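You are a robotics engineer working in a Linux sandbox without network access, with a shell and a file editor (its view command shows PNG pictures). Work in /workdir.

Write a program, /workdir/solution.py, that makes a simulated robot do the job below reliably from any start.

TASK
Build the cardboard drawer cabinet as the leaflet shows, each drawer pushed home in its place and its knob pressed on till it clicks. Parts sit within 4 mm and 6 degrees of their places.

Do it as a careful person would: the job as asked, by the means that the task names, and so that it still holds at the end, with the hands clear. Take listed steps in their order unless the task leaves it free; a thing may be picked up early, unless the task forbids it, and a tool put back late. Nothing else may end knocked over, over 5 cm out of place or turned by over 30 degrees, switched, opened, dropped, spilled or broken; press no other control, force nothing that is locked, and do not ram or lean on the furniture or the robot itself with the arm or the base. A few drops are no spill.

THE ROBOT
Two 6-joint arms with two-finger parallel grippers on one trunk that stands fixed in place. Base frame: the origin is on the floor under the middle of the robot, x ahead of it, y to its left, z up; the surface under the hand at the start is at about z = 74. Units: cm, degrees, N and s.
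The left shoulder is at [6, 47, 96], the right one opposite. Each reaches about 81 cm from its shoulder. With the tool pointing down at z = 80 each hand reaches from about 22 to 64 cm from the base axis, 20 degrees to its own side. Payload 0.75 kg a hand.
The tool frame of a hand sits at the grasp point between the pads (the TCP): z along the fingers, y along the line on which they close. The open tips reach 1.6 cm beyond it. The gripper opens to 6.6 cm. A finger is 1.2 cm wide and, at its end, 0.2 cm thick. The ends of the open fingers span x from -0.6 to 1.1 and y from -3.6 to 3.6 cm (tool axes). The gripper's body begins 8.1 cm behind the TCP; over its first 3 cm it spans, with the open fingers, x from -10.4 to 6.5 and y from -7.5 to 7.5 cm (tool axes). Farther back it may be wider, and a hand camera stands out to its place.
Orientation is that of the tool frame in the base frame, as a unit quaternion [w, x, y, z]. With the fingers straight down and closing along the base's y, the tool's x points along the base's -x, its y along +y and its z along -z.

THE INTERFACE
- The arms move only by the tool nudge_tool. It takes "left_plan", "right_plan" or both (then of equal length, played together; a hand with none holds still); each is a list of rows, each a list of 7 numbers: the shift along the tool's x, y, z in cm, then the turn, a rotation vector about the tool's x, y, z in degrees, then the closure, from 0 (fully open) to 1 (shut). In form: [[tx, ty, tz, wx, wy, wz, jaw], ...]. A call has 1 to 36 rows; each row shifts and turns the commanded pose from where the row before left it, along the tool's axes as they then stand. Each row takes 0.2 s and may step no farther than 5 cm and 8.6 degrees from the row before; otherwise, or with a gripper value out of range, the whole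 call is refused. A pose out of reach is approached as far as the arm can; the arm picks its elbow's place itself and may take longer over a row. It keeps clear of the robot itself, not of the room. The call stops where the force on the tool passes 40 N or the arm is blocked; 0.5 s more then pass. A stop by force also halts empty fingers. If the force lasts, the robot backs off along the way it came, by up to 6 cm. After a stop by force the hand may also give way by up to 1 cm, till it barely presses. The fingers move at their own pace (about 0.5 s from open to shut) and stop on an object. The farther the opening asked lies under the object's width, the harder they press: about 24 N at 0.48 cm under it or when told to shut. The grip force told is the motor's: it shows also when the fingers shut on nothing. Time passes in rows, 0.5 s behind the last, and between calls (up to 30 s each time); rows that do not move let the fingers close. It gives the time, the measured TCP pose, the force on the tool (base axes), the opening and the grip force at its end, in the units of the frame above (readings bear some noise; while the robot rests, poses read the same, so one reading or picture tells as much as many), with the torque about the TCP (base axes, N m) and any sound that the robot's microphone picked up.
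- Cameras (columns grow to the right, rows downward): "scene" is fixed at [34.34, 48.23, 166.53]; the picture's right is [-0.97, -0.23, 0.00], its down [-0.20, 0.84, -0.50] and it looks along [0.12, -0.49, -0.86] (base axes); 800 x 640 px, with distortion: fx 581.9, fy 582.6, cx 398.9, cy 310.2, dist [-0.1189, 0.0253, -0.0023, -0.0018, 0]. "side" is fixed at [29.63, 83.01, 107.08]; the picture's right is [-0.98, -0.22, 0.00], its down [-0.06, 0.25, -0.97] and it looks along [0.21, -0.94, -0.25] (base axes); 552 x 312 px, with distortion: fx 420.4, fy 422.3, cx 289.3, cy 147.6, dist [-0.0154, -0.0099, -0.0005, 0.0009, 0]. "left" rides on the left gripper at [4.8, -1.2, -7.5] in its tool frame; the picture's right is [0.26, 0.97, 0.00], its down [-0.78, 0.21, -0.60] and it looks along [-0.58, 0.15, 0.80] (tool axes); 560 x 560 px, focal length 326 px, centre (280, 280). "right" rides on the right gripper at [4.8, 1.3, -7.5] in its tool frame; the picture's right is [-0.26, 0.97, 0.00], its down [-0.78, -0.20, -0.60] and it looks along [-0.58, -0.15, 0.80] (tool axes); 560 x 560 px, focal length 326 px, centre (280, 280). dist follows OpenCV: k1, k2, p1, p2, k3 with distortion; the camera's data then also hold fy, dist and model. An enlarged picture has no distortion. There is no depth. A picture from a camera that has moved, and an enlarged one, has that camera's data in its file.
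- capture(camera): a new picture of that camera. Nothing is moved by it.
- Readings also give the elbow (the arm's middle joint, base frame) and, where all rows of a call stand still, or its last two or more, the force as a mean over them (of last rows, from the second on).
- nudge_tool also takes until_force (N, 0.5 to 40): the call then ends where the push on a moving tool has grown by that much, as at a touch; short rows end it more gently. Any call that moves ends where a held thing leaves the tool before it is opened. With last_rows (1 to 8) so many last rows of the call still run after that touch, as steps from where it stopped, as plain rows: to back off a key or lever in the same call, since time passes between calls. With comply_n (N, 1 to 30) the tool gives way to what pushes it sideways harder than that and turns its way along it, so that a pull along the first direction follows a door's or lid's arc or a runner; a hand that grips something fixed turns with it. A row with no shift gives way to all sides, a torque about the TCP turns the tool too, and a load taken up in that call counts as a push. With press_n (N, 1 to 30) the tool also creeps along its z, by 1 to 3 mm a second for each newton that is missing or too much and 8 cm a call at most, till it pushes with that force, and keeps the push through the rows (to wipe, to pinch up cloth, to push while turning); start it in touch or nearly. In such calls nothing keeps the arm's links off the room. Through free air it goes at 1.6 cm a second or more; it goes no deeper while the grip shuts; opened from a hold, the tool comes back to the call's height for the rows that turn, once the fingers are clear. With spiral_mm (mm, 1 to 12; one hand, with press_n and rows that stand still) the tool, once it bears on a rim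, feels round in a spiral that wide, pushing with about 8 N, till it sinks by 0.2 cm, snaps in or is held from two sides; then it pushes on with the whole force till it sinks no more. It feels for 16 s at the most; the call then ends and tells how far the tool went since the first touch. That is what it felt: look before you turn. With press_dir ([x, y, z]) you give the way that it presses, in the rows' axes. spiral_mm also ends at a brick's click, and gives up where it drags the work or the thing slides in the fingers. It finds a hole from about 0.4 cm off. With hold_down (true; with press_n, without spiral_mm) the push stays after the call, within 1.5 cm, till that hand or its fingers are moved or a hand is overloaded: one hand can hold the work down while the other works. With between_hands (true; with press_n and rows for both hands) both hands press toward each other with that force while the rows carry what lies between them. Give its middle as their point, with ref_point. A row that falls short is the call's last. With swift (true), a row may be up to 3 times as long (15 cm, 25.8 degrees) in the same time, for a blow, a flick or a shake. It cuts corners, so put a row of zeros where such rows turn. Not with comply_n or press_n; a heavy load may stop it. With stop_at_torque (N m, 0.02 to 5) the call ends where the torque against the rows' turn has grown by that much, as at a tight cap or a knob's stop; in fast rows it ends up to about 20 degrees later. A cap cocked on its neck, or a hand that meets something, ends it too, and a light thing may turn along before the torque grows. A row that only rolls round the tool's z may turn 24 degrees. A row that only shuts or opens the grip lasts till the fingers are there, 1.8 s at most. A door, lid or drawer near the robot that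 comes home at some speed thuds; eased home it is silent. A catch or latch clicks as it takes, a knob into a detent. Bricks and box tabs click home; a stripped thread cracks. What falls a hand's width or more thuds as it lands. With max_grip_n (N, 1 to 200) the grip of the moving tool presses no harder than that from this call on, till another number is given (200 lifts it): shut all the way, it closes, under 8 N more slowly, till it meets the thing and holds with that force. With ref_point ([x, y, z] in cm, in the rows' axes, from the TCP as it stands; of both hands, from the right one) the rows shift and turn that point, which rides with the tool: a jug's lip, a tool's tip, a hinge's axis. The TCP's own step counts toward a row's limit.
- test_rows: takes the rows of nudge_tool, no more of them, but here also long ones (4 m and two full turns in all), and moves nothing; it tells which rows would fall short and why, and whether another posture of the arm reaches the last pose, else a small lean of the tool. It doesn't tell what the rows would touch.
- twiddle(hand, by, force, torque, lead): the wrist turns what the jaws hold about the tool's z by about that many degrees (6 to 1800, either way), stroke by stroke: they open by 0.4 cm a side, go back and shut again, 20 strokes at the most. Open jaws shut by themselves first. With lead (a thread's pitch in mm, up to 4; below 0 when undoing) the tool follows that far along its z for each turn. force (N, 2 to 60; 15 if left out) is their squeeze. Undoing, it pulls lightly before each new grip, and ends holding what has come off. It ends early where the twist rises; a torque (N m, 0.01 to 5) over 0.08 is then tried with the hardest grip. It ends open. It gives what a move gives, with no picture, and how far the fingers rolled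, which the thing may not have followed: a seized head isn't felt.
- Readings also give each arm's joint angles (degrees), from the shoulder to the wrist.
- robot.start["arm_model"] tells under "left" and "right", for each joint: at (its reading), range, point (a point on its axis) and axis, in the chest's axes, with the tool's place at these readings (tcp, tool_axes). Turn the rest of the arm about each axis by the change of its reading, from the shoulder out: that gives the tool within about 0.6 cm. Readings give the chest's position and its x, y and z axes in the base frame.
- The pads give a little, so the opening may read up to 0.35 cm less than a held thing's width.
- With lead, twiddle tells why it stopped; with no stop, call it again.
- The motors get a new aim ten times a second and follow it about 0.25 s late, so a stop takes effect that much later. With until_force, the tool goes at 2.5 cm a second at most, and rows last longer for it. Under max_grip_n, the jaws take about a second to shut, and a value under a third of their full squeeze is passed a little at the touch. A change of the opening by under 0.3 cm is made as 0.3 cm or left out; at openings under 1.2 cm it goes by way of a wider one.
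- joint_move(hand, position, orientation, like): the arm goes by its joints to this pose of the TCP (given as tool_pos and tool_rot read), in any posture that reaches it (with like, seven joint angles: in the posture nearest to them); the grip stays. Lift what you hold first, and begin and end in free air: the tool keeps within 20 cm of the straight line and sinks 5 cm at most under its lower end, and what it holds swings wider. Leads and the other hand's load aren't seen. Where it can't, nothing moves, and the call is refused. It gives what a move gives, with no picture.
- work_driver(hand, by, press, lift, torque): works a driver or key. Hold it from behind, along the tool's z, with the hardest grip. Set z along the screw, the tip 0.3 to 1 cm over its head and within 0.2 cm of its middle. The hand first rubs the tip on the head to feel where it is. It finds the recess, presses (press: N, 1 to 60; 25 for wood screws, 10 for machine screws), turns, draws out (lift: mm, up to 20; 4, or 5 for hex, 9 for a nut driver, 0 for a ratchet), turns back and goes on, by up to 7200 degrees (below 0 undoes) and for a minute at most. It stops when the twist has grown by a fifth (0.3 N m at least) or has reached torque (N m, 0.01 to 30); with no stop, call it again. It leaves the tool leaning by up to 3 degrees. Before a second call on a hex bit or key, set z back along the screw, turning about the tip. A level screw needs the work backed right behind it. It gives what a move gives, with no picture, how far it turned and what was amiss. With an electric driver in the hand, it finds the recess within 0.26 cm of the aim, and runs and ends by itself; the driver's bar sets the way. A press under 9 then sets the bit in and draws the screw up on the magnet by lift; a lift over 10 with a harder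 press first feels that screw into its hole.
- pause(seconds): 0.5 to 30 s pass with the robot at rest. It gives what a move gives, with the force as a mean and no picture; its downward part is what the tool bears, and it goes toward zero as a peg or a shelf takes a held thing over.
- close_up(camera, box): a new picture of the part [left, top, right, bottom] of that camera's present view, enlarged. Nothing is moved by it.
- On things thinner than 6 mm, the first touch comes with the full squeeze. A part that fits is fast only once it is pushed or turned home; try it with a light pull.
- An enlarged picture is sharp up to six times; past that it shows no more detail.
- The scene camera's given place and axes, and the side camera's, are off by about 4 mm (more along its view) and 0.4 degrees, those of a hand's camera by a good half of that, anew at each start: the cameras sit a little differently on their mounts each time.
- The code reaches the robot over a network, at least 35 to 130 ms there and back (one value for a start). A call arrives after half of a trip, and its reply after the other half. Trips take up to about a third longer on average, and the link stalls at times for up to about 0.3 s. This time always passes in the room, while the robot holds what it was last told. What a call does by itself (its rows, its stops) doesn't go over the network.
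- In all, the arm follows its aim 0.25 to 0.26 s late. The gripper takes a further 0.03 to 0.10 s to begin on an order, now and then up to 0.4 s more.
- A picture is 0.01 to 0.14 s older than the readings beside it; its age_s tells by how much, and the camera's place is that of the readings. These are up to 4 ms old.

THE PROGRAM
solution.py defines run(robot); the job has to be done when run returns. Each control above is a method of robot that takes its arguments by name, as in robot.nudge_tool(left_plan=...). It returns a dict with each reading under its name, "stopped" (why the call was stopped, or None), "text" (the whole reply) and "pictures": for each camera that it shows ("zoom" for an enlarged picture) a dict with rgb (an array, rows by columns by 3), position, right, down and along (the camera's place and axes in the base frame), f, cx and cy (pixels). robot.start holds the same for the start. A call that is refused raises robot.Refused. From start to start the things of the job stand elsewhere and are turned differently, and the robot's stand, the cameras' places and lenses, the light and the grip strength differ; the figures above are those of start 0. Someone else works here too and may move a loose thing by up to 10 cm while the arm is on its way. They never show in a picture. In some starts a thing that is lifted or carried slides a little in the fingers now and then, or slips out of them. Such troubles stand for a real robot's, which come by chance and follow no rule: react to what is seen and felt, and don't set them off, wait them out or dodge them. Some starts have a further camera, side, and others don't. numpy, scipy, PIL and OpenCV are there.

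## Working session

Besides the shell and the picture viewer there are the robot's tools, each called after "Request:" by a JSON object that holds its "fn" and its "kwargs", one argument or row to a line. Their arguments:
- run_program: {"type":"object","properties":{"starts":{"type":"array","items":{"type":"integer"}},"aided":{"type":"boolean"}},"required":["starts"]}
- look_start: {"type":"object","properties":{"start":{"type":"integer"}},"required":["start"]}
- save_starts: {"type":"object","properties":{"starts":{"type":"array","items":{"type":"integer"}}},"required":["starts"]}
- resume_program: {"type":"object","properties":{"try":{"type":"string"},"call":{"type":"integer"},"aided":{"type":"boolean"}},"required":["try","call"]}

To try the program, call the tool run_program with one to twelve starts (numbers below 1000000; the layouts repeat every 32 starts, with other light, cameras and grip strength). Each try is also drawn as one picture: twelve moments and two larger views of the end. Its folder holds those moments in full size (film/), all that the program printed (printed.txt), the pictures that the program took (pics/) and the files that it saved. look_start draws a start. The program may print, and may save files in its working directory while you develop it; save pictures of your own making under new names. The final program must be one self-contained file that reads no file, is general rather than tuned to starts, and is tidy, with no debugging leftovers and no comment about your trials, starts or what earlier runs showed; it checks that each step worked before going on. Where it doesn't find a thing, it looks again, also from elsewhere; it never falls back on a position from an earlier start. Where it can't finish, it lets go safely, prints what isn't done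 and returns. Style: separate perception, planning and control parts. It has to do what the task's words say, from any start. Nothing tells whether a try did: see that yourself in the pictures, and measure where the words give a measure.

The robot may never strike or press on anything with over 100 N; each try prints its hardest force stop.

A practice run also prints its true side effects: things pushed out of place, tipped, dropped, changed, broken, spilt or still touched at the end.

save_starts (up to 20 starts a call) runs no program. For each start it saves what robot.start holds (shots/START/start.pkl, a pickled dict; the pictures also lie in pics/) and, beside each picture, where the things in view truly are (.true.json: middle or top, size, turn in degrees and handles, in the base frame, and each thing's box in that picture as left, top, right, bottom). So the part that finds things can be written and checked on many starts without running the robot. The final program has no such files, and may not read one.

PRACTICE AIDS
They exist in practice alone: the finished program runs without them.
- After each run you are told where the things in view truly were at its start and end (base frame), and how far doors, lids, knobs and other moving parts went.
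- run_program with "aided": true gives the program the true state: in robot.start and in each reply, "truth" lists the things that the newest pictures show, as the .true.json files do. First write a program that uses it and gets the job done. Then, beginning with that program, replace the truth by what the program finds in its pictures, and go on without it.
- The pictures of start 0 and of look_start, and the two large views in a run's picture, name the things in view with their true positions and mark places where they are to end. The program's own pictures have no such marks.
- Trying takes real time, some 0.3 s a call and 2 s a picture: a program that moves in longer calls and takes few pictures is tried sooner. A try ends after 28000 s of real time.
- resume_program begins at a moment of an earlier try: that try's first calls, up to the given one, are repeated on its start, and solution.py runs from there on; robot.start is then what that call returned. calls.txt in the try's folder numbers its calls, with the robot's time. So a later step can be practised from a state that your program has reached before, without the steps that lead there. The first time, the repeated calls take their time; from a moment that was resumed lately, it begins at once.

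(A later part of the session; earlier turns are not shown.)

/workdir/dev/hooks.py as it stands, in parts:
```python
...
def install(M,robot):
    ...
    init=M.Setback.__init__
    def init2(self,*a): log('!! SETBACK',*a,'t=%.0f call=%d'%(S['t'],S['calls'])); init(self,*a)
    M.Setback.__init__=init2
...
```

Request:
{"fn": "run_program", "kwargs": {
  "starts": [96,97,98,100,101,102,103,104,110,115,118,124],
  "aided": true
}}

```text
start 96: the program ran to its end; ended at 1975 s after 1477 calls; force stops 0; side effects: none; picture: runs/037_start96/film.png
truly, at the start (base frame, cm): cabinet plinth middle [54.2, -1.8, 75.7], turned 26.0 degrees; cabinet wall middle [53.8, 36.9, 77.4], turned -90.0 degrees; cabinet wall middle [53.8, 33.0, 77.4], turned -90.0 degrees; cabinet wall middle [53.8, 29.1, 77.4], turned -90.0 degrees; cabinet wall middle [53.8, 25.2, 77.4], turned -90.0 degrees; cabinet wall middle [53.8, 21.3, 77.4], turned -90.0 degrees; cabinet wall middle [53.8, 17.4, 77.4], turned -90.0 degrees; cabinet wall middle [53.8, 13.5, 77.4], turned -90.0 degrees; cabinet back middle [63.8, 25.2, 80.5], turned -90.0 degrees; cabinet deck middle [64.1, -28.7, 75.8], turned 102.0 degrees; cabinet roof middle [40.6, 25.2, 76.3], turned -90.0 degrees; wide blue drawer middle [50.9, -39.8, 79.1], turned -88.0 degrees; wide green drawer middle [50.4, -27.8, 79.1], turned -88.0 degrees; narrow red drawer middle [42.7, -34.1, 79.1], turned -88.0 degrees; narrow yellow drawer middle [45.7, -50.2, 78.8], turned -170.0 degrees; narrow white drawer middle [42.3, -23.3, 79.1], turned -127.0 degrees
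truly, at the end (base frame, cm): cabinet plinth middle [50.6, -2.2, 75.7], turned -90.0 degrees; cabinet wall middle [50.2, -11.7, 85.0], turned -91.0 degrees; cabinet wall middle [50.2, -5.3, 85.0], turned -91.0 degrees; cabinet wall middle [50.3, 1.1, 85.0], turned -91.0 degrees; cabinet wall middle [50.3, 7.5, 85.0], turned -91.0 degrees; cabinet wall middle [50.0, -11.8, 78.8], turned 89.0 degrees; cabinet wall middle [50.1, -2.2, 78.8], turned -91.0 degrees; cabinet wall middle [50.2, 7.4, 78.8], turned -90.0 degrees; cabinet back middle [55.1, -2.3, 81.9], turned -91.0 degrees; cabinet deck middle [50.0, -2.1, 82.1], turned -91.0 degrees; cabinet roof middle [50.6, -2.1, 88.8], turned -91.0 degrees; wide blue drawer middle [49.5, 2.6, 78.6], turned -90.0 degrees; wide green drawer middle [49.5, -6.9, 78.6], turned -90.0 degrees; narrow red drawer middle [49.5, 4.3, 84.8], turned -91.0 degrees; narrow yellow drawer middle [49.4, -2.0, 84.8], turned -91.0 degrees; narrow white drawer middle [49.4, -8.4, 84.8], turned -91.0 degrees
Could not fit the white drawer this time: the white drawer does not go in as it is held
The cabinet is built.

start 97: the simulator could not run this start; take another

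start 98: the program ran to its end; ended at 2209 s after 1615 calls; force stops 1, the hardest at 40 N; side effects: cab knob4 is still touched; picture: runs/037_start98/film.png
truly, at the start (base frame, cm): cabinet plinth middle [56.4, -2.9, 75.7], turned 150.0 degrees; cabinet wall middle [53.3, 36.2, 77.4], turned -89.0 degrees; cabinet wall middle [53.4, 32.3, 77.4], turned -89.0 degrees; cabinet wall middle [53.4, 28.4, 77.4], turned -89.0 degrees; cabinet wall middle [53.5, 24.5, 77.4], turned -89.0 degrees; cabinet wall middle [53.6, 20.6, 77.4], turned -89.0 degrees; cabinet wall middle [53.6, 16.7, 77.4], turned -89.0 degrees; cabinet wall middle [53.7, 12.8, 77.4], turned -89.0 degrees; cabinet back middle [63.5, 24.6, 80.5], turned -89.0 degrees; cabinet deck middle [64.3, -42.6, 75.8], turned 103.0 degrees; cabinet roof middle [40.3, 24.3, 76.3], turned -89.0 degrees; wide blue drawer middle [50.9, -41.0, 79.1], turned -91.0 degrees; wide green drawer middle [51.0, -29.0, 79.1], turned -91.0 degrees; narrow red drawer middle [42.6, -39.3, 79.1], turned 175.0 degrees; narrow yellow drawer middle [43.6, -47.5, 79.1], turned 11.0 degrees; narrow white drawer middle [43.5, -18.1, 78.9], turned -153.0 degrees
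truly, at the end (base frame, cm): cabinet plinth middle [48.1, -1.9, 75.7], turned -90.0 degrees; cabinet wall middle [47.9, -11.6, 85.0], turned -90.0 degrees; cabinet wall middle [48.0, -5.2, 85.0], turned -90.0 degrees; cabinet wall middle [48.0, 1.2, 85.0], turned -90.0 degrees; cabinet wall middle [48.0, 7.6, 85.0], turned -90.0 degrees; cabinet wall middle [47.6, -11.5, 78.8], turned 90.0 degrees; cabinet wall middle [47.7, -1.9, 78.8], turned -90.0 degrees; cabinet wall middle [47.7, 7.7, 78.8], turned -90.0 degrees; cabinet back middle [52.8, -1.8, 81.9], turned -90.0 degrees; cabinet deck middle [47.7, -1.9, 82.1], turned -90.0 degrees; cabinet roof middle [48.5, -2.0, 88.8], turned -90.0 degrees; wide blue drawer middle [47.0, 2.9, 78.6], turned -90.0 degrees; wide green drawer middle [47.0, -6.7, 78.6], turned -90.0 degrees; narrow red drawer middle [47.2, 4.4, 84.8], turned -88.0 degrees; narrow yellow drawer middle [47.2, -2.1, 84.8], turned -90.0 degrees; narrow white drawer middle [47.2, -8.4, 84.8], turned -90.0 degrees
Could not fit the yellow drawer this time: the right arm was stopped: stopped in row 2 (right hand): the force on the tool passed its limit at 40 N (the readings are from after the stop); the commanded pose is now the measured one
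Could not fit the yellow drawer this time: the yellow drawer has moved in the fingers
Could not fit the yellow drawer this time: the yellow drawer racks the cabinet
Could not fit the yellow drawer this time: the yellow drawer racks the cabinet
Could not fit the white knob this time: the knob has slipped out of the right hand
Could not fit the white knob this time: the right hand shut to 2.1 cm on the knob
Could not fit the white knob this time: the knob does not lie as it seemed to

start 100: the program ran to its end; ended at 2196 s after 1651 calls; force stops 0; side effects: none; picture: runs/037_start100/film.png
truly, at the start (base frame, cm): cabinet plinth middle [52.6, -8.1, 75.7], turned 156.0 degrees; cabinet wall middle [46.6, 31.6, 77.4], turned -91.0 degrees; cabinet wall middle [46.5, 27.7, 77.4], turned -91.0 degrees; cabinet wall middle [46.5, 23.8, 77.4], turned -91.0 degrees; cabinet wall middle [46.4, 19.9, 77.4], turned -91.0 degrees; cabinet wall middle [46.3, 16.0, 77.4], turned -91.0 degrees; cabinet wall middle [46.3, 12.1, 77.4], turned -91.0 degrees; cabinet wall middle [46.2, 8.2, 77.4], turned -91.0 degrees; cabinet back middle [56.4, 19.7, 80.5], turned -91.0 degrees; cabinet deck middle [60.9, -46.5, 75.8], turned -122.0 degrees; cabinet roof middle [33.3, 20.1, 76.3], turned -91.0 degrees; wide blue drawer middle [45.8, -45.8, 79.1], turned -90.0 degrees; wide green drawer middle [45.8, -33.8, 79.1], turned -90.0 degrees; narrow red drawer middle [37.8, -39.8, 79.1], turned -90.0 degrees; narrow yellow drawer middle [44.3, -55.9, 78.9], turned -107.0 degrees; narrow white drawer middle [32.6, -32.4, 79.1], turned 4.0 degrees
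truly, at the end (base frame, cm): cabinet plinth middle [50.4, -6.6, 75.7], turned -91.0 degrees; cabinet wall middle [49.8, -16.2, 85.0], turned -91.0 degrees; cabinet wall middle [49.9, -9.8, 85.0], turned -91.0 degrees; cabinet wall middle [50.1, -3.4, 85.0], turned -91.0 degrees; cabinet wall middle [50.3, 3.0, 85.0], turned 88.0 degrees; cabinet wall middle [49.6, -16.2, 78.8], turned -92.0 degrees; cabinet wall middle [49.9, -6.6, 78.8], turned 89.0 degrees; cabinet wall middle [50.1, 3.0, 78.8], turned -91.0 degrees; cabinet back middle [55.0, -6.6, 81.9], turned -91.0 degrees; cabinet deck middle [49.8, -6.6, 82.1], turned -91.0 degrees; cabinet roof middle [50.4, -6.6, 88.8], turned -91.0 degrees; wide blue drawer middle [49.4, -1.8, 78.6], turned -91.0 degrees; wide green drawer middle [49.2, -11.4, 78.6], turned -92.0 degrees; narrow red drawer middle [49.5, -0.2, 84.7], turned -91.0 degrees; narrow yellow drawer middle [49.2, -6.6, 84.8], turned -91.0 degrees; narrow white drawer middle [49.0, -13.0, 84.8], turned -91.0 degrees

start 101: the program ran to its end; ended at 2230 s after 1527 calls; force stops 0; side effects: none; picture: runs/037_start101/film.png
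truly, at the start (base frame, cm): cabinet plinth middle [52.5, -10.8, 75.7], turned 99.0 degrees; cabinet wall middle [48.8, 31.9, 77.4], turned -90.0 degrees; cabinet wall middle [48.8, 28.0, 77.4], turned -90.0 degrees; cabinet wall middle [48.8, 24.1, 77.4], turned -90.0 degrees; cabinet wall middle [48.8, 20.2, 77.4], turned -90.0 degrees; cabinet wall middle [48.8, 16.3, 77.4], turned -90.0 degrees; cabinet wall middle [48.8, 12.4, 77.4], turned -90.0 degrees; cabinet wall middle [48.8, 8.5, 77.4], turned -90.0 degrees; cabinet back middle [58.8, 20.2, 80.5], turned -90.0 degrees; cabinet deck middle [57.8, -46.6, 75.8], turned 98.0 degrees; cabinet roof middle [33.7, 18.0, 76.3], turned 90.0 degrees; wide blue drawer middle [45.8, -45.8, 79.1], turned -90.0 degrees; wide green drawer middle [45.8, -33.8, 79.1], turned -90.0 degrees; narrow red drawer middle [37.8, -39.8, 79.1], turned -90.0 degrees; narrow yellow drawer middle [37.7, -56.0, 78.8], turned 170.0 degrees; narrow white drawer middle [36.5, -23.1, 78.9], turned 169.0 degrees
truly, at the end (base frame, cm): cabinet plinth middle [48.3, -5.1, 75.7], turned -90.0 degrees; cabinet wall middle [47.9, -14.7, 85.0], turned -90.0 degrees; cabinet wall middle [47.9, -8.3, 85.0], turned -90.0 degrees; cabinet wall middle [47.9, -1.9, 85.0], turned -90.0 degrees; cabinet wall middle [47.8, 4.5, 85.0], turned -90.0 degrees; cabinet wall middle [47.8, -14.7, 78.8], turned 90.0 degrees; cabinet wall middle [47.8, -5.1, 78.8], turned -90.0 degrees; cabinet wall middle [47.8, 4.5, 78.8], turned -90.0 degrees; cabinet back middle [52.8, -5.0, 81.9], turned -90.0 degrees; cabinet deck middle [47.6, -5.1, 82.1], turned -90.0 degrees; cabinet roof middle [48.1, -5.1, 88.8], turned -90.0 degrees; wide blue drawer middle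 [47.2, -0.2, 78.6], turned -90.0 degrees; wide green drawer middle [47.1, -9.9, 78.6], turned -91.0 degrees; narrow red drawer middle [47.0, 1.3, 84.8], turned -90.0 degrees; narrow yellow drawer middle [47.0, -5.2, 84.8], turned -90.0 degrees; narrow white drawer middle [47.0, -11.6, 84.8], turned -90.0 degrees
Could not fit the blue drawer this time: the blue drawer has slipped out of the right hand
Could not fit the blue drawer this time: the blue drawer does not go in as it is held
Could not fit the white drawer this time: the white drawer racks the cabinet
Could not fit the green knob this time: the knob has slipped out of the right hand
Could not fit the green knob this time: the knob does not lie as it seemed to
Could not fit the red knob this time: a pose is out of the right arm's reach

start 102: the simulator could not run this start; take another

start 103: the program ran to its end; ended at 2105 s after 1539 calls; force stops 0; side effects: none; picture: runs/037_start103/film.png
truly, at the start (base frame, cm): cabinet plinth middle [50.3, -9.9, 75.7], turned -29.0 degrees; cabinet wall middle [48.3, 30.5, 77.4], turned -89.0 degrees; cabinet wall middle [48.3, 26.6, 77.4], turned -89.0 degrees; cabinet wall middle [48.4, 22.7, 77.4], turned -89.0 degrees; cabinet wall middle [48.5, 18.8, 77.4], turned -89.0 degrees; cabinet wall middle [48.5, 14.9, 77.4], turned -89.0 degrees; cabinet wall middle [48.6, 11.0, 77.4], turned -89.0 degrees; cabinet wall middle [48.7, 7.1, 77.4], turned -89.0 degrees; cabinet back middle [58.5, 19.0, 80.5], turned -89.0 degrees; cabinet deck middle [55.8, -33.7, 75.8], turned 92.0 degrees; cabinet roof middle [35.3, 18.6, 76.3], turned -89.0 degrees; wide blue drawer middle [44.1, -45.0, 79.1], turned -91.0 degrees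; wide green drawer middle [44.2, -33.0, 79.1], turned -91.0 degrees; narrow red drawer middle [36.1, -38.9, 79.1], turned -91.0 degrees; narrow yellow drawer middle [35.9, -52.9, 79.1], turned 137.0 degrees; narrow white drawer middle [36.3, -29.7, 79.1], turned -91.0 degrees
truly, at the end (base frame, cm): cabinet plinth middle [48.5, -6.9, 75.7], turned -100.0 degrees; cabinet wall middle [46.4, -16.2, 85.0], turned -100.0 degrees; cabinet wall middle [47.5, -9.9, 85.0], turned -100.0 degrees; cabinet wall middle [48.7, -3.6, 85.0], turned -100.0 degrees; cabinet wall middle [49.8, 2.7, 85.0], turned -100.0 degrees; cabinet wall middle [46.4, -16.3, 78.8], turned 80.0 degrees; cabinet wall middle [48.1, -6.8, 78.8], turned -100.0 degrees; cabinet wall middle [49.7, 2.7, 78.8], turned -100.0 degrees; cabinet back middle [52.9, -7.7, 81.9], turned 80.0 degrees; cabinet deck middle [47.9, -6.7, 82.1], turned -100.0 degrees; cabinet roof middle [48.6, -6.8, 88.8], turned -100.0 degrees; wide blue drawer middle [48.2, -1.8, 78.6], turned -100.0 degrees; wide green drawer middle [46.4, -11.2, 78.6], turned -100.0 degrees; narrow red drawer middle [48.5, -0.2, 84.8], turned -100.0 degrees; narrow yellow drawer middle [47.4, -6.5, 84.8], turned -100.0 degrees; narrow white drawer middle [46.3, -12.8, 84.8], turned -100.0 degrees
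Could not fit the back this time: the back does not go in as it is held
Could not fit the back this time: the back does not sit in its place
The cabinet is built.

start 104: the program ran to its end; ended at 2282 s after 1470 calls; force stops 0; side effects: none; picture: runs/037_start104/film.png
truly, at the start (base frame, cm): cabinet plinth middle [53.3, -3.1, 75.7], turned 39.0 degrees; cabinet wall middle [53.7, 36.0, 77.4], turned -89.0 degrees; cabinet wall middle [53.7, 32.1, 77.4], turned -89.0 degrees; cabinet wall middle [53.8, 28.2, 77.4], turned -89.0 degrees; cabinet wall middle [53.8, 24.3, 77.4], turned -89.0 degrees; cabinet wall middle [53.8, 20.4, 77.4], turned -89.0 degrees; cabinet wall middle [53.9, 16.5, 77.4], turned -89.0 degrees; cabinet wall middle [53.9, 12.6, 77.4], turned -89.0 degrees; cabinet back middle [63.8, 24.3, 80.5], turned -89.0 degrees; cabinet deck middle [61.0, -34.8, 75.8], turned -87.0 degrees; cabinet roof middle [40.1, 31.1, 76.3], turned -98.0 degrees; wide blue drawer middle [51.1, -41.2, 79.1], turned -87.0 degrees; wide green drawer middle [50.6, -29.2, 79.1], turned -87.0 degrees; narrow red drawer middle [42.9, -35.6, 79.1], turned -87.0 degrees; narrow yellow drawer middle [43.3, -44.8, 79.1], turned -87.0 degrees; narrow white drawer middle [36.5, -27.5, 79.1], turned 35.0 degrees
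truly, at the end (base frame, cm): cabinet plinth middle [48.6, -2.9, 75.7], turned -90.0 degrees; cabinet wall middle [48.3, -12.6, 85.0], turned -90.0 degrees; cabinet wall middle [48.3, -6.2, 85.0], turned -90.0 degrees; cabinet wall middle [48.3, 0.2, 85.0], turned -90.0 degrees; cabinet wall middle [48.3, 6.6, 85.0], turned -90.0 degrees; cabinet wall middle [48.1, -12.6, 78.8], turned 90.0 degrees; cabinet wall middle [48.2, -2.9, 78.8], turned -90.0 degrees; cabinet wall middle [48.3, 6.6, 78.8], turned -90.0 degrees; cabinet back middle [53.2, -2.9, 81.9], turned -90.0 degrees; cabinet deck middle [48.1, -3.0, 82.1], turned -90.0 degrees; cabinet roof middle [48.9, -3.1, 88.8], turned -90.0 degrees; wide blue drawer middle [47.5, 1.9, 78.6], turned -90.0 degrees; wide green drawer middle [47.5, -7.7, 78.6], turned -90.0 degrees; narrow red drawer middle [47.7, 3.4, 84.8], turned -91.0 degrees; narrow yellow drawer middle [47.6, -3.1, 84.8], turned -91.0 degrees; narrow white drawer middle [47.4, -9.3, 84.8], turned -90.0 degrees
Could not fit the blue knob this time: the knob does not go in as it is held
Could not fit the green knob this time: the knob has slipped out of the right hand
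Could not fit the white knob this time: the knob is nowhere to be seen
Could not fit the white knob this time: the knob is nowhere to be seen
Could not fit the white knob this time: the knob is nowhere to be seen

start 110: the program ran to its end; ended at 1706 s after 1299 calls; force stops 0; side effects: none; picture: runs/037_start110/film.png
truly, at the start (base frame, cm): cabinet plinth middle [50.6, -3.5, 75.7], turned -69.0 degrees; cabinet wall middle [48.3, 36.9, 77.4], turned -87.0 degrees; cabinet wall middle [48.5, 33.0, 77.4], turned -87.0 degrees; cabinet wall middle [48.7, 29.1, 77.4], turned -87.0 degrees; cabinet wall middle [48.8, 25.2, 77.4], turned -87.0 degrees; cabinet wall middle [49.0, 21.3, 77.4], turned -87.0 degrees; cabinet wall middle [49.2, 17.4, 77.4], turned -87.0 degrees; cabinet wall middle [49.4, 13.5, 77.4], turned -87.0 degrees; cabinet back middle [58.8, 25.7, 80.5], turned -87.0 degrees; cabinet deck middle [60.7, -35.9, 75.8], turned 175.0 degrees; cabinet roof middle [36.6, 26.5, 76.3], turned 92.0 degrees; wide blue drawer middle [44.5, -42.1, 79.1], turned -97.0 degrees; wide green drawer middle [46.0, -30.2, 79.1], turned -97.0 degrees; narrow red drawer middle [36.2, -17.5, 78.5], turned -28.0 degrees; narrow yellow drawer middle [35.7, -46.8, 79.1], turned -161.0 degrees; narrow white drawer middle [37.2, -36.3, 79.1], turned -61.0 degrees
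truly, at the end (base frame, cm): cabinet plinth middle [50.5, -1.9, 75.7], turned -89.0 degrees; cabinet wall middle [50.3, -11.5, 85.0], turned -89.0 degrees; cabinet wall middle [50.2, -5.1, 85.0], turned -89.0 degrees; cabinet wall middle [50.0, 1.3, 85.0], turned -89.0 degrees; cabinet wall middle [49.9, 7.7, 85.0], turned -89.0 degrees; cabinet wall middle [50.2, -11.5, 78.8], turned -89.0 degrees; cabinet wall middle [50.0, -1.9, 78.8], turned -89.0 degrees; cabinet wall middle [49.8, 7.7, 78.8], turned -89.0 degrees; cabinet back middle [55.0, -1.8, 81.9], turned -89.0 degrees; cabinet deck middle [49.9, -1.9, 82.1], turned -89.0 degrees; cabinet roof middle [50.4, -1.9, 88.8], turned -89.0 degrees; wide blue drawer middle [49.3, 2.9, 78.6], turned -89.0 degrees; wide green drawer middle [49.5, -6.7, 78.6], turned -89.0 degrees; narrow red drawer middle [49.2, 4.4, 84.8], turned -89.0 degrees; narrow yellow drawer middle [49.3, -2.0, 84.8], turned -89.0 degrees; narrow white drawer middle [49.4, -8.3, 84.8], turned -89.0 degrees
The cabinet is built.

start 115: the program ran to its end; ended at 2042 s after 1489 calls; force stops 0; side effects: none; picture: runs/037_start115/film.png
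truly, at the start (base frame, cm): cabinet plinth middle [51.9, -13.7, 75.7], turned -147.0 degrees; cabinet wall middle [47.1, 31.1, 77.4], turned -92.0 degrees; cabinet wall middle [47.0, 27.3, 77.4], turned -92.0 degrees; cabinet wall middle [46.8, 23.4, 77.4], turned -92.0 degrees; cabinet wall middle [46.6, 19.5, 77.4], turned -92.0 degrees; cabinet wall middle [46.5, 15.6, 77.4], turned -92.0 degrees; cabinet wall middle [46.3, 11.7, 77.4], turned -92.0 degrees; cabinet wall middle [46.1, 7.8, 77.4], turned -92.0 degrees; cabinet back middle [56.6, 19.0, 80.5], turned -92.0 degrees; cabinet deck middle [59.6, -45.2, 75.8], turned -63.0 degrees; cabinet roof middle [33.4, 18.6, 76.3], turned -89.0 degrees; wide blue drawer middle [46.3, -47.1, 79.1], turned -90.0 degrees; wide green drawer middle [46.4, -35.1, 79.1], turned -90.0 degrees; narrow red drawer middle [38.3, -41.1, 79.1], turned -90.0 degrees; narrow yellow drawer middle [38.3, -54.8, 79.1], turned -160.0 degrees; narrow white drawer middle [38.4, -31.9, 79.1], turned -90.0 degrees
truly, at the end (base frame, cm): cabinet plinth middle [50.4, -7.2, 75.7], turned -91.0 degrees; cabinet wall middle [49.7, -16.9, 85.0], turned -91.0 degrees; cabinet wall middle [49.9, -10.5, 85.0], turned -91.0 degrees; cabinet wall middle [50.0, -4.1, 85.0], turned -91.0 degrees; cabinet wall middle [50.1, 2.4, 85.0], turned -91.0 degrees; cabinet wall middle [49.7, -16.8, 78.8], turned -91.0 degrees; cabinet wall middle [49.9, -7.2, 78.8], turned 89.0 degrees; cabinet wall middle [50.1, 2.4, 78.8], turned -91.0 degrees; cabinet back middle [55.0, -7.3, 81.9], turned -91.0 degrees; cabinet deck middle [49.7, -7.2, 82.1], turned -91.0 degrees; cabinet roof middle [50.4, -7.3, 88.8], turned -91.0 degrees; wide blue drawer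 middle [49.4, -2.5, 78.6], turned -91.0 degrees; wide green drawer middle [49.2, -12.1, 78.6], turned -91.0 degrees; narrow red drawer middle [49.4, -0.9, 84.8], turned -91.0 degrees; narrow yellow drawer middle [49.3, -7.3, 84.8], turned -91.0 degrees; narrow white drawer middle [49.2, -13.7, 84.8], turned -91.0 degrees
Could not fit the blue drawer this time: the blue drawer does not go in as it is held
Could not fit the red drawer this time: the red drawer racks the cabinet
The cabinet is built.

start 118: the program ran to its end; ended at 2081 s after 1424 calls; force stops 0; side effects: none; picture: runs/037_start118/film.png
truly, at the start (base frame, cm): cabinet plinth middle [54.1, -4.1, 75.7], turned -176.0 degrees; cabinet wall middle [48.6, 30.6, 77.4], turned -88.0 degrees; cabinet wall middle [48.8, 26.7, 77.4], turned -88.0 degrees; cabinet wall middle [48.9, 22.8, 77.4], turned -88.0 degrees; cabinet wall middle [49.1, 18.9, 77.4], turned -88.0 degrees; cabinet wall middle [49.2, 15.0, 77.4], turned -88.0 degrees; cabinet wall middle [49.4, 11.1, 77.4], turned -88.0 degrees; cabinet wall middle [49.6, 7.2, 77.4], turned -88.0 degrees; cabinet back middle [59.1, 19.3, 80.5], turned -88.0 degrees; cabinet deck middle [55.9, -48.6, 75.8], turned 87.0 degrees; cabinet roof middle [35.9, 18.3, 76.3], turned -88.0 degrees; wide blue drawer middle [45.8, -45.8, 79.1], turned -90.0 degrees; wide green drawer middle [45.8, -33.8, 79.1], turned -90.0 degrees; narrow red drawer middle [37.8, -39.8, 79.1], turned -90.0 degrees; narrow yellow drawer middle [35.4, -52.1, 79.1], turned 68.0 degrees; narrow white drawer middle [42.0, -24.1, 78.9], turned -5.0 degrees
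truly, at the end (base frame, cm): cabinet plinth middle [49.9, -8.4, 75.7], turned -95.0 degrees; cabinet wall middle [48.6, -17.9, 85.0], turned -95.0 degrees; cabinet wall middle [49.2, -11.5, 85.0], turned -95.0 degrees; cabinet wall middle [49.7, -5.2, 85.0], turned -95.0 degrees; cabinet wall middle [50.3, 1.2, 85.0], turned -96.0 degrees; cabinet wall middle [48.4, -17.9, 78.8], turned 85.0 degrees; cabinet wall middle [49.4, -8.3, 78.8], turned -95.0 degrees; cabinet wall middle [50.2, 1.2, 78.8], turned -95.0 degrees; cabinet back middle [54.4, -8.9, 81.9], turned -95.0 degrees; cabinet deck middle [49.2, -8.3, 82.1], turned -95.0 degrees; cabinet roof middle [49.9, -8.5, 88.8], turned -95.0 degrees; wide blue drawer middle [49.2, -3.4, 78.6], turned -95.0 degrees; wide green drawer middle [48.3, -13.1, 78.6], turned -96.0 degrees; narrow red drawer middle [49.4, -1.8, 84.8], turned -95.0 degrees; narrow yellow drawer middle [48.8, -8.2, 84.8], turned -95.0 degrees; narrow white drawer middle [48.2, -14.8, 84.8], turned -95.0 degrees
Could not fit the back this time: the back does not go in as it is held
The cabinet is built.

start 124: the program ran to its end; ended at 2115 s after 1456 calls; force stops 0; side effects: none; picture: runs/037_start124/film.png
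truly, at the start (base frame, cm): cabinet plinth middle [50.4, -9.2, 75.7], turned 129.0 degrees; cabinet wall middle [48.8, 31.9, 77.4], turned -90.0 degrees; cabinet wall middle [48.8, 28.0, 77.4], turned -90.0 degrees; cabinet wall middle [48.8, 24.1, 77.4], turned -90.0 degrees; cabinet wall middle [48.8, 20.2, 77.4], turned -90.0 degrees; cabinet wall middle [48.8, 16.3, 77.4], turned -90.0 degrees; cabinet wall middle [48.8, 12.4, 77.4], turned -90.0 degrees; cabinet wall middle [48.8, 8.5, 77.4], turned -90.0 degrees; cabinet back middle [58.8, 20.2, 80.5], turned -90.0 degrees; cabinet deck middle [58.3, -35.8, 75.8], turned 109.0 degrees; cabinet roof middle [35.7, 20.2, 76.3], turned -90.0 degrees; wide blue drawer middle [45.8, -45.8, 79.1], turned -90.0 degrees; wide green drawer middle [45.8, -33.8, 79.1], turned -90.0 degrees; narrow red drawer middle [37.8, -39.8, 79.1], turned -90.0 degrees; narrow yellow drawer middle [37.8, -49.0, 79.1], turned -90.0 degrees; narrow white drawer middle [37.8, -30.6, 79.1], turned -90.0 degrees
truly, at the end (base frame, cm): cabinet plinth middle [46.4, -6.4, 75.7], turned -91.0 degrees; cabinet wall middle [45.9, -15.9, 85.0], turned -91.0 degrees; cabinet wall middle [46.0, -9.5, 85.0], turned -91.0 degrees; cabinet wall middle [46.0, -3.1, 85.0], turned -91.0 degrees; cabinet wall middle [46.1, 3.3, 85.0], turned -91.0 degrees; cabinet wall middle [45.8, -15.9, 78.8], turned 89.0 degrees; cabinet wall middle [45.9, -6.3, 78.8], turned -91.0 degrees; cabinet wall middle [46.0, 3.3, 78.8], turned -91.0 degrees; cabinet back middle [51.0, -6.3, 81.9], turned -91.0 degrees; cabinet deck middle [45.8, -6.3, 82.1], turned -91.0 degrees; cabinet roof middle [46.5, -6.4, 88.8], turned -91.0 degrees; wide blue drawer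 middle [45.3, -1.5, 78.6], turned -90.0 degrees; wide green drawer middle [45.2, -11.1, 78.6], turned -91.0 degrees; narrow red drawer middle [45.4, 0.1, 84.8], turned -91.0 degrees; narrow yellow drawer middle [45.4, -6.2, 84.8], turned -91.0 degrees; narrow white drawer middle [45.2, -12.9, 84.8], turned -91.0 degrees
Could not fit the blue knob this time: the knob does not go in as it is held
The cabinet is built.
```

```bash
cd /workdir; for r in 96 98 100 101 103 104 110 115 118 124; do echo "-- $r: $(grep '^END' runs/037_start$r/log.txt) snaps $(grep -c 'heard: snap' runs/037_start$r/log.txt) thud $(grep -c 'thud' runs/037_start$r/log.txt) meet $(grep -c 'would meet the other' runs/037_start$r/log.txt); last: $(grep '^==' runs/037_start$r/log.txt | tail -2 | tr '\n' ' ')"; done; for r in 98 100 101 104; do echo "-- $r"; grep '^==\|SETBACK' runs/037_start$r/log.txt | awk '/blue drawer/{p=1} p' | sed 's/ call=/ c/; s/ real=.*//; s/!! SETBACK/!!/' | cut -c1-70 | tr '\n' ';'; echo; done
```

```text
-- 96: END t=1975 calls=1477 real=4414 snaps 5 thud 0 meet 0; last: == straighten cabinet t=1913 call=1440 real=4320 == check cabinet t=1939 call=1465 real=4367 
-- 98: END t=2209 calls=1615 real=4959 snaps 4 thud 1 meet 0; last: == white knob t=2117 call=1556 real=4791 == white knob t=2137 call=1569 real=4821 
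-- 100: END t=2196 calls=1651 real=4953 snaps 5 thud 0 meet 0; last: == push yellow drawer home t=2147 call=1622 real=4898 == check cabinet t=2172 call=1644 real=4933 
-- 101: END t=2230 calls=1527 real=4953 snaps 5 thud 1 meet 0; last: == check cabinet t=2196 call=1515 real=4921 == push white drawer home t=2230 call=1527 real=4953 
-- 103: END t=2105 calls=1539 real=4640 snaps 5 thud 0 meet 0; last: == push blue drawer home t=2032 call=1501 real=4516 == check cabinet t=2066 call=1527 real=4590 
-- 104: END t=2281 calls=1470 real=4951 snaps 4 thud 1 meet 0; last: == white knob t=2078 call=1394 real=4647 == white knob t=2207 call=1442 real=4847 
-- 110: END t=1706 calls=1299 real=3975 snaps 5 thud 0 meet 0; last: == straighten cabinet t=1652 call=1262 real=3883 == check cabinet t=1677 call=1287 real=3937 
-- 115: END t=2042 calls=1489 real=4435 snaps 5 thud 0 meet 0; last: == push red drawer home t=1984 call=1458 real=4356 == check cabinet t=2008 call=1477 real=4398 
-- 118: END t=2081 calls=1424 real=4544 snaps 5 thud 0 meet 0; last: == push yellow drawer home t=2007 call=1383 real=4419 == check cabinet t=2041 call=1412 real=4490 
-- 124: END t=2114 calls=1456 real=4463 snaps 5 thud 0 meet 0; last: == push yellow drawer home t=2045 call=1418 real=4363 == check cabinet t=2075 call=1444 real=4415 
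-- 98
== blue drawer t=719 c520;== push blue drawer home t=805 c590;== green drawer t=825 c610;== push green drawer home t=902 c676;== red drawer t=922 c697;== push red drawer home t=983 c747;== yellow drawer t=1012 c769;!! the right arm was stopped: stopped in row 2 (right hand): the force;== yellow drawer t=1036 c780;!! the yellow drawer has moved in the fingers t=1087 c813;== yellow drawer t=1087 c813;!! the yellow drawer racks the cabinet t=1210 c884;== straighten cabinet t=1210 c884;== yellow drawer t=1256 c929;!! the yellow drawer racks the cabinet t=1320 c974;== straighten cabinet t=1320 c974;== yellow drawer t=1363 c1013;== push yellow drawer home t=1415 c1060;== white drawer t=1459 c1088;== straighten cabinet t=1527 c1145;== push white drawer home t=1567 c1176;== blue knob t=1600 c1201;== green knob t=1710 c1271;== red knob t=1803 c1336;== push red drawer home t=1930 c1422;== yellow knob t=1954 c1446;== white knob t=2065 c1527;!! the knob has slipped out of the right hand t=2087 c1538;== white knob t=2087 c1538;!! the right hand shut to 2.1 cm on the knob t=2117 c1556;== white knob t=2117 c1556;!! the knob does not lie as it seemed to t=2137 c1569;== white knob t=2137 c1569;
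-- 100
== blue drawer t=771 c608;== push blue drawer home t=830 c668;== green drawer t=866 c695;== push green drawer home t=933 c749;== straighten cabinet t=967 c773;== red drawer t=994 c799;== push red drawer home t=1058 c853;== yellow drawer t=1100 c882;== push yellow drawer home t=1171 c934;== straighten cabinet t=1197 c953;== push yellow drawer home t=1230 c985;== white drawer t=1262 c1010;== push white drawer home t=1368 c1085;== blue knob t=1390 c1108;== green knob t=1468 c1163;== red knob t=1556 c1226;== straighten cabinet t=1691 c1331;== yellow knob t=1724 c1356;== white knob t=1804 c1413;== check cabinet t=1879 c1465;== straighten cabinet t=1910 c1477;== check cabinet t=1936 c1503;== push red drawer home t=1965 c1515;== check cabinet t=1990 c1535;== push red drawer home t=2025 c1549;== check cabinet t=2054 c1573;== push yellow drawer home t=2087 c1585;== check cabinet t=2115 c1610;== push yellow drawer home t=2147 c1622;== check cabinet t=2172 c1644;
-- 101
== blue drawer t=719 c519;!! the blue drawer has slipped out of the right hand t=745 c530;== blue drawer t=745 c530;!! the blue drawer does not go in as it is held t=779 c547;== blue drawer t=779 c547;== push blue drawer home t=852 c605;== green drawer t=887 c630;== push green drawer home t=950 c676;== red drawer t=973 c698;== push red drawer home t=1041 c745;== yellow drawer t=1077 c769;== push yellow drawer home t=1187 c842;== white drawer t=1231 c867;!! the white drawer racks the cabinet t=1289 c902;== straighten cabinet t=1289 c902;== white drawer t=1339 c944;== push white drawer home t=1404 c995;== blue knob t=1427 c1015;== push white drawer home t=1533 c1074;== green knob t=1563 c1097;!! the knob has slipped out of the right hand t=1597 c1109;== green knob t=1597 c1109;!! the knob does not lie as it seemed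 to t=1615 c1117;== green knob t=1615 c1117;== red knob t=1693 c1167;!! a pose is out of the right arm's reach t=1799 c1237;== red knob t=1807 c1238;== straighten cabinet t=1867 c1283;== yellow knob t=1906 c1309;== white knob t=2034 c1408;== check cabinet t=2124 c1468;== straighten cabinet t=2159 c1480;== check cabinet t=2196 c1515;== push white drawer home t=2230 c1527;
-- 104
== blue drawer t=746 c542;== push blue drawer home t=839 c612;== green drawer t=869 c634;== push green drawer home t=965 c711;== red drawer t=998 c735;== push red drawer home t=1071 c786;== yellow drawer t=1114 c813;== push yellow drawer home t=1187 c865;== straighten cabinet t=1234 c893;== white drawer t=1266 c924;== push white drawer home t=1332 c975;== blue knob t=1356 c996;!! the knob does not go in as it is held t=1390 c1014;== blue knob t=1390 c1014;== green knob t=1485 c1082;!! the knob has slipped out of the right hand t=1515 c1094;== green knob t=1515 c1094;== red knob t=1596 c1149;== yellow knob t=1725 c1241;== white knob t=1815 c1298;!! the knob is nowhere to be seen t=1949 c1346;== white knob t=1949 c1346;!! the knob is nowhere to be seen t=2078 c1394;== white knob t=2078 c1394;!! the knob is nowhere to be seen t=2207 c1442;== white knob t=2207 c1442;
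```

```bash
cd /workdir; cat src/l_job.py; wc -l src/*.py
```

```text
from k2_fitting import *  # dev

# =============================================================================
# The job
# =============================================================================

ATTEMPTS, CHECK = 14, "check the cabinet"
MISHAPS = (ArithmeticError, LookupError, ValueError)  # what a degenerate picture or posture may raise; it costs one attempt


@dataclass
class Task:
    """A piece of the work; a touch-up has a patience, the most tries in a row."""

    name: str
    action: object
    patience: int = None


class Job:
    def __init__(self, robot):
        link = self.link = Link(robot)
        world = self.world = World(link.arms, robot.start)
        world.table = Table()
        self.eyes, self.planner = Eyes(link, world), Planner(world)
        self.motion = Motion(world, self.planner)
        self.scout = Scout(world, self.eyes, self.planner, self.motion)
        self.skills = Skills(world, self.eyes, self.planner, self.motion, self.scout)
        self.shunned, self.tries, self.touch_ups = [], collections.Counter(), collections.Counter()
        self.surveyed, self.tows, self.site, self.checked = False, 0, None, False

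    def survey(self):
        self.scout.survey()
        self.surveyed = True

    def carry(self, thing, plan):
        """Follows the route that plan() gives, planned anew after each step, up to its last stroke, which it returns."""
        for _ in range(8):
            if not (thing.loose or thing.certain):
                self.skills.tell_direction(thing.parent)
            route = plan()
            if route is None:
                if thing.loose:
                    thing.misses, thing.give = thing.misses + 1, min(thing.give + 0.2, 0.6)
                else:
                    thing.parent.secure = False
                raise Setback(f"there is no way to move the {thing.kind.name}")
            action, strokes = route[0].action, route[0].strokes
            if action == "fit":
                return strokes[0]
            with self.blaming(strokes[-1].grasp):
                if action == "pick":
                    self.skills.pick(thing, *strokes)
                elif action == "hand over":
                    self.skills.hand_over(thing, *strokes)
                else:
                    self.skills.put_down(thing, strokes[0])
        raise Setback(f"the {thing.kind.name} gets nowhere")

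    @contextlib.contextmanager
    def blaming(self, grasp):
        """If what is done within fails, the grasp is less likely to be chosen again."""
        self.shunned.append(grasp)
        yield
        self.shunned.pop()

    def set_plinth(self):
        plinth = self.world.plinth
        if plinth.loose and self.tows < 2 and (tow := choose_tow(self.world)):
            self.skills.tow(plinth, *tow)
            self.tows += 1
        site = choose_site(self.world, self.planner)
        if site is None:
            raise Setback("there is no room to build in")
        if not plinth.loose or gap_between(site, plinth.pose)[0] > 1e-3:
            self.skills.put_down(plinth, self.carry(plinth, lambda: self.planner.route_to_rest(plinth, site, self.shunned)))
        self.site = site

    def part_for(self, place):
        """The part that is in a hand already, else the nearest one that can be brought to the place."""
        world = self.world
        self.skills.empty_hands(but=place.kind)
        if world.held():
            return world.held()[0]
        if not world.loose(place.kind):
            self.scout.hunt(place.kind)
        parts = sorted(world.loose(place.kind), key=lambda thing: np.linalg.norm(thing.middle - world.plinth.middle))
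        return next((thing for thing in parts[:-1] if self.planner.route_to_place(thing, place, self.shunned)), parts[-1])

    def fill(self, place):
        host = self.world.host_of(place)
        if place.kind is KNOB and protrusion(host) > 1.0:
            self.skills.empty_hands()
            self.skills.push_home(host)
        thing = self.part_for(place)
        self.skills.clear_way(thing, place)
        stroke = self.carry(thing, lambda: self.planner.route_to_place(thing, place, self.shunned))
        with self.blaming(stroke.hand.grasp):
            self.skills.fit(thing, place, stroke)
        self.touch_ups.clear()

    def check(self):
        self.skills.look_over()
        self.checked = True
        del self.touch_ups[CHECK]

    def tasks(self):
        """What is still to be done as things now stand, the most pressing first."""
        world, skills, tasks = self.world, self.skills, []
        if not self.surveyed:
            return [Task("find the parts", self.survey), Task("build the cabinet", None)]
        if self.site is None or (not world.built() and gap_between(self.site, world.plinth.pose)[0] > 3):
            tasks.append(Task("set out the plinth", self.set_plinth))
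        empty = [place for place in LEAFLET if world.part_at(place.name) is None]
        patience = 3 if empty else 6
        if not (empty or self.checked):
            tasks.append(Task(CHECK, self.check, patience))
        if world.racking() > (MOST_RACKING if world.held() else 0.25 if not empty else 0.35 if empty[0].kind is DRAWERS["blue"] else 0.55):
            tasks.append(Task("straighten the cabinet", functools.partial(skills.straighten, world.part_at("roof")), 6))
        for thing in () if world.held() else world.built():
            if thing.kind in DRAWERS.values() and protrusion(thing) > HOME:
                tasks.append(Task(f"push the {thing.place.name} home", functools.partial(skills.push_home, thing), patience))
        return tasks + [Task(f"fit the {place.name}", functools.partial(self.fill, place)) for place in empty]

    def work(self):
        """Does one task after the other. A touch-up that keeps failing is left till another part is in; any other task that does ends the work."""
        while task := next((task for task in self.tasks() if task.patience is None or self.touch_ups[task.name] < task.patience), None):
            if task.patience is None and self.tries[task.name] == ATTEMPTS:
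                break
            (self.tries if task.patience is None else self.touch_ups)[task.name] += 1
            self.attempt(task.name, task.action)

    def attempt(self, name, action):
        self.checked = False
        try:
            if self.surveyed:
                self.scout.make_sure()
            action()
        except (Setback, self.link.robot.Refused, *MISHAPS) as setback:
            print(f"Could not {name} this time: {setback}")

    def wind_up(self):
        """Leaves the hands empty and clear, and says what is not done."""
        for hand in self.world.hands.values():
            with contextlib.suppress(Setback, *MISHAPS):
                if hand.load is not None:
                    self.skills.set_aside(hand)
            with contextlib.suppress(Setback, *MISHAPS):
                self.motion.park(hand)
        undone = [task.name for task in self.tasks()]
        print("Not done: " + ", ".join(undone) if undone else "The cabinet is built.")


def run(robot):
    job = Job(robot)
    job.work()
    job.wind_up()
   237 src/a_geometry.py
   280 src/b_parts.py
   279 src/c_edges.py
   302 src/d_belief.py
   275 src/e1_search.py
   215 src/e2_eyes.py
   122 src/e_search.py
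    99 src/f_kinematics.py
    96 src/g2_site.py
   523 src/g_planner.py
   201 src/h_control.py
   136 src/i_motion.py
   165 src/j_scout.py
   367 src/k2_fitting.py
   175 src/k_skills.py
   157 src/l_job.py
  3629 total
```

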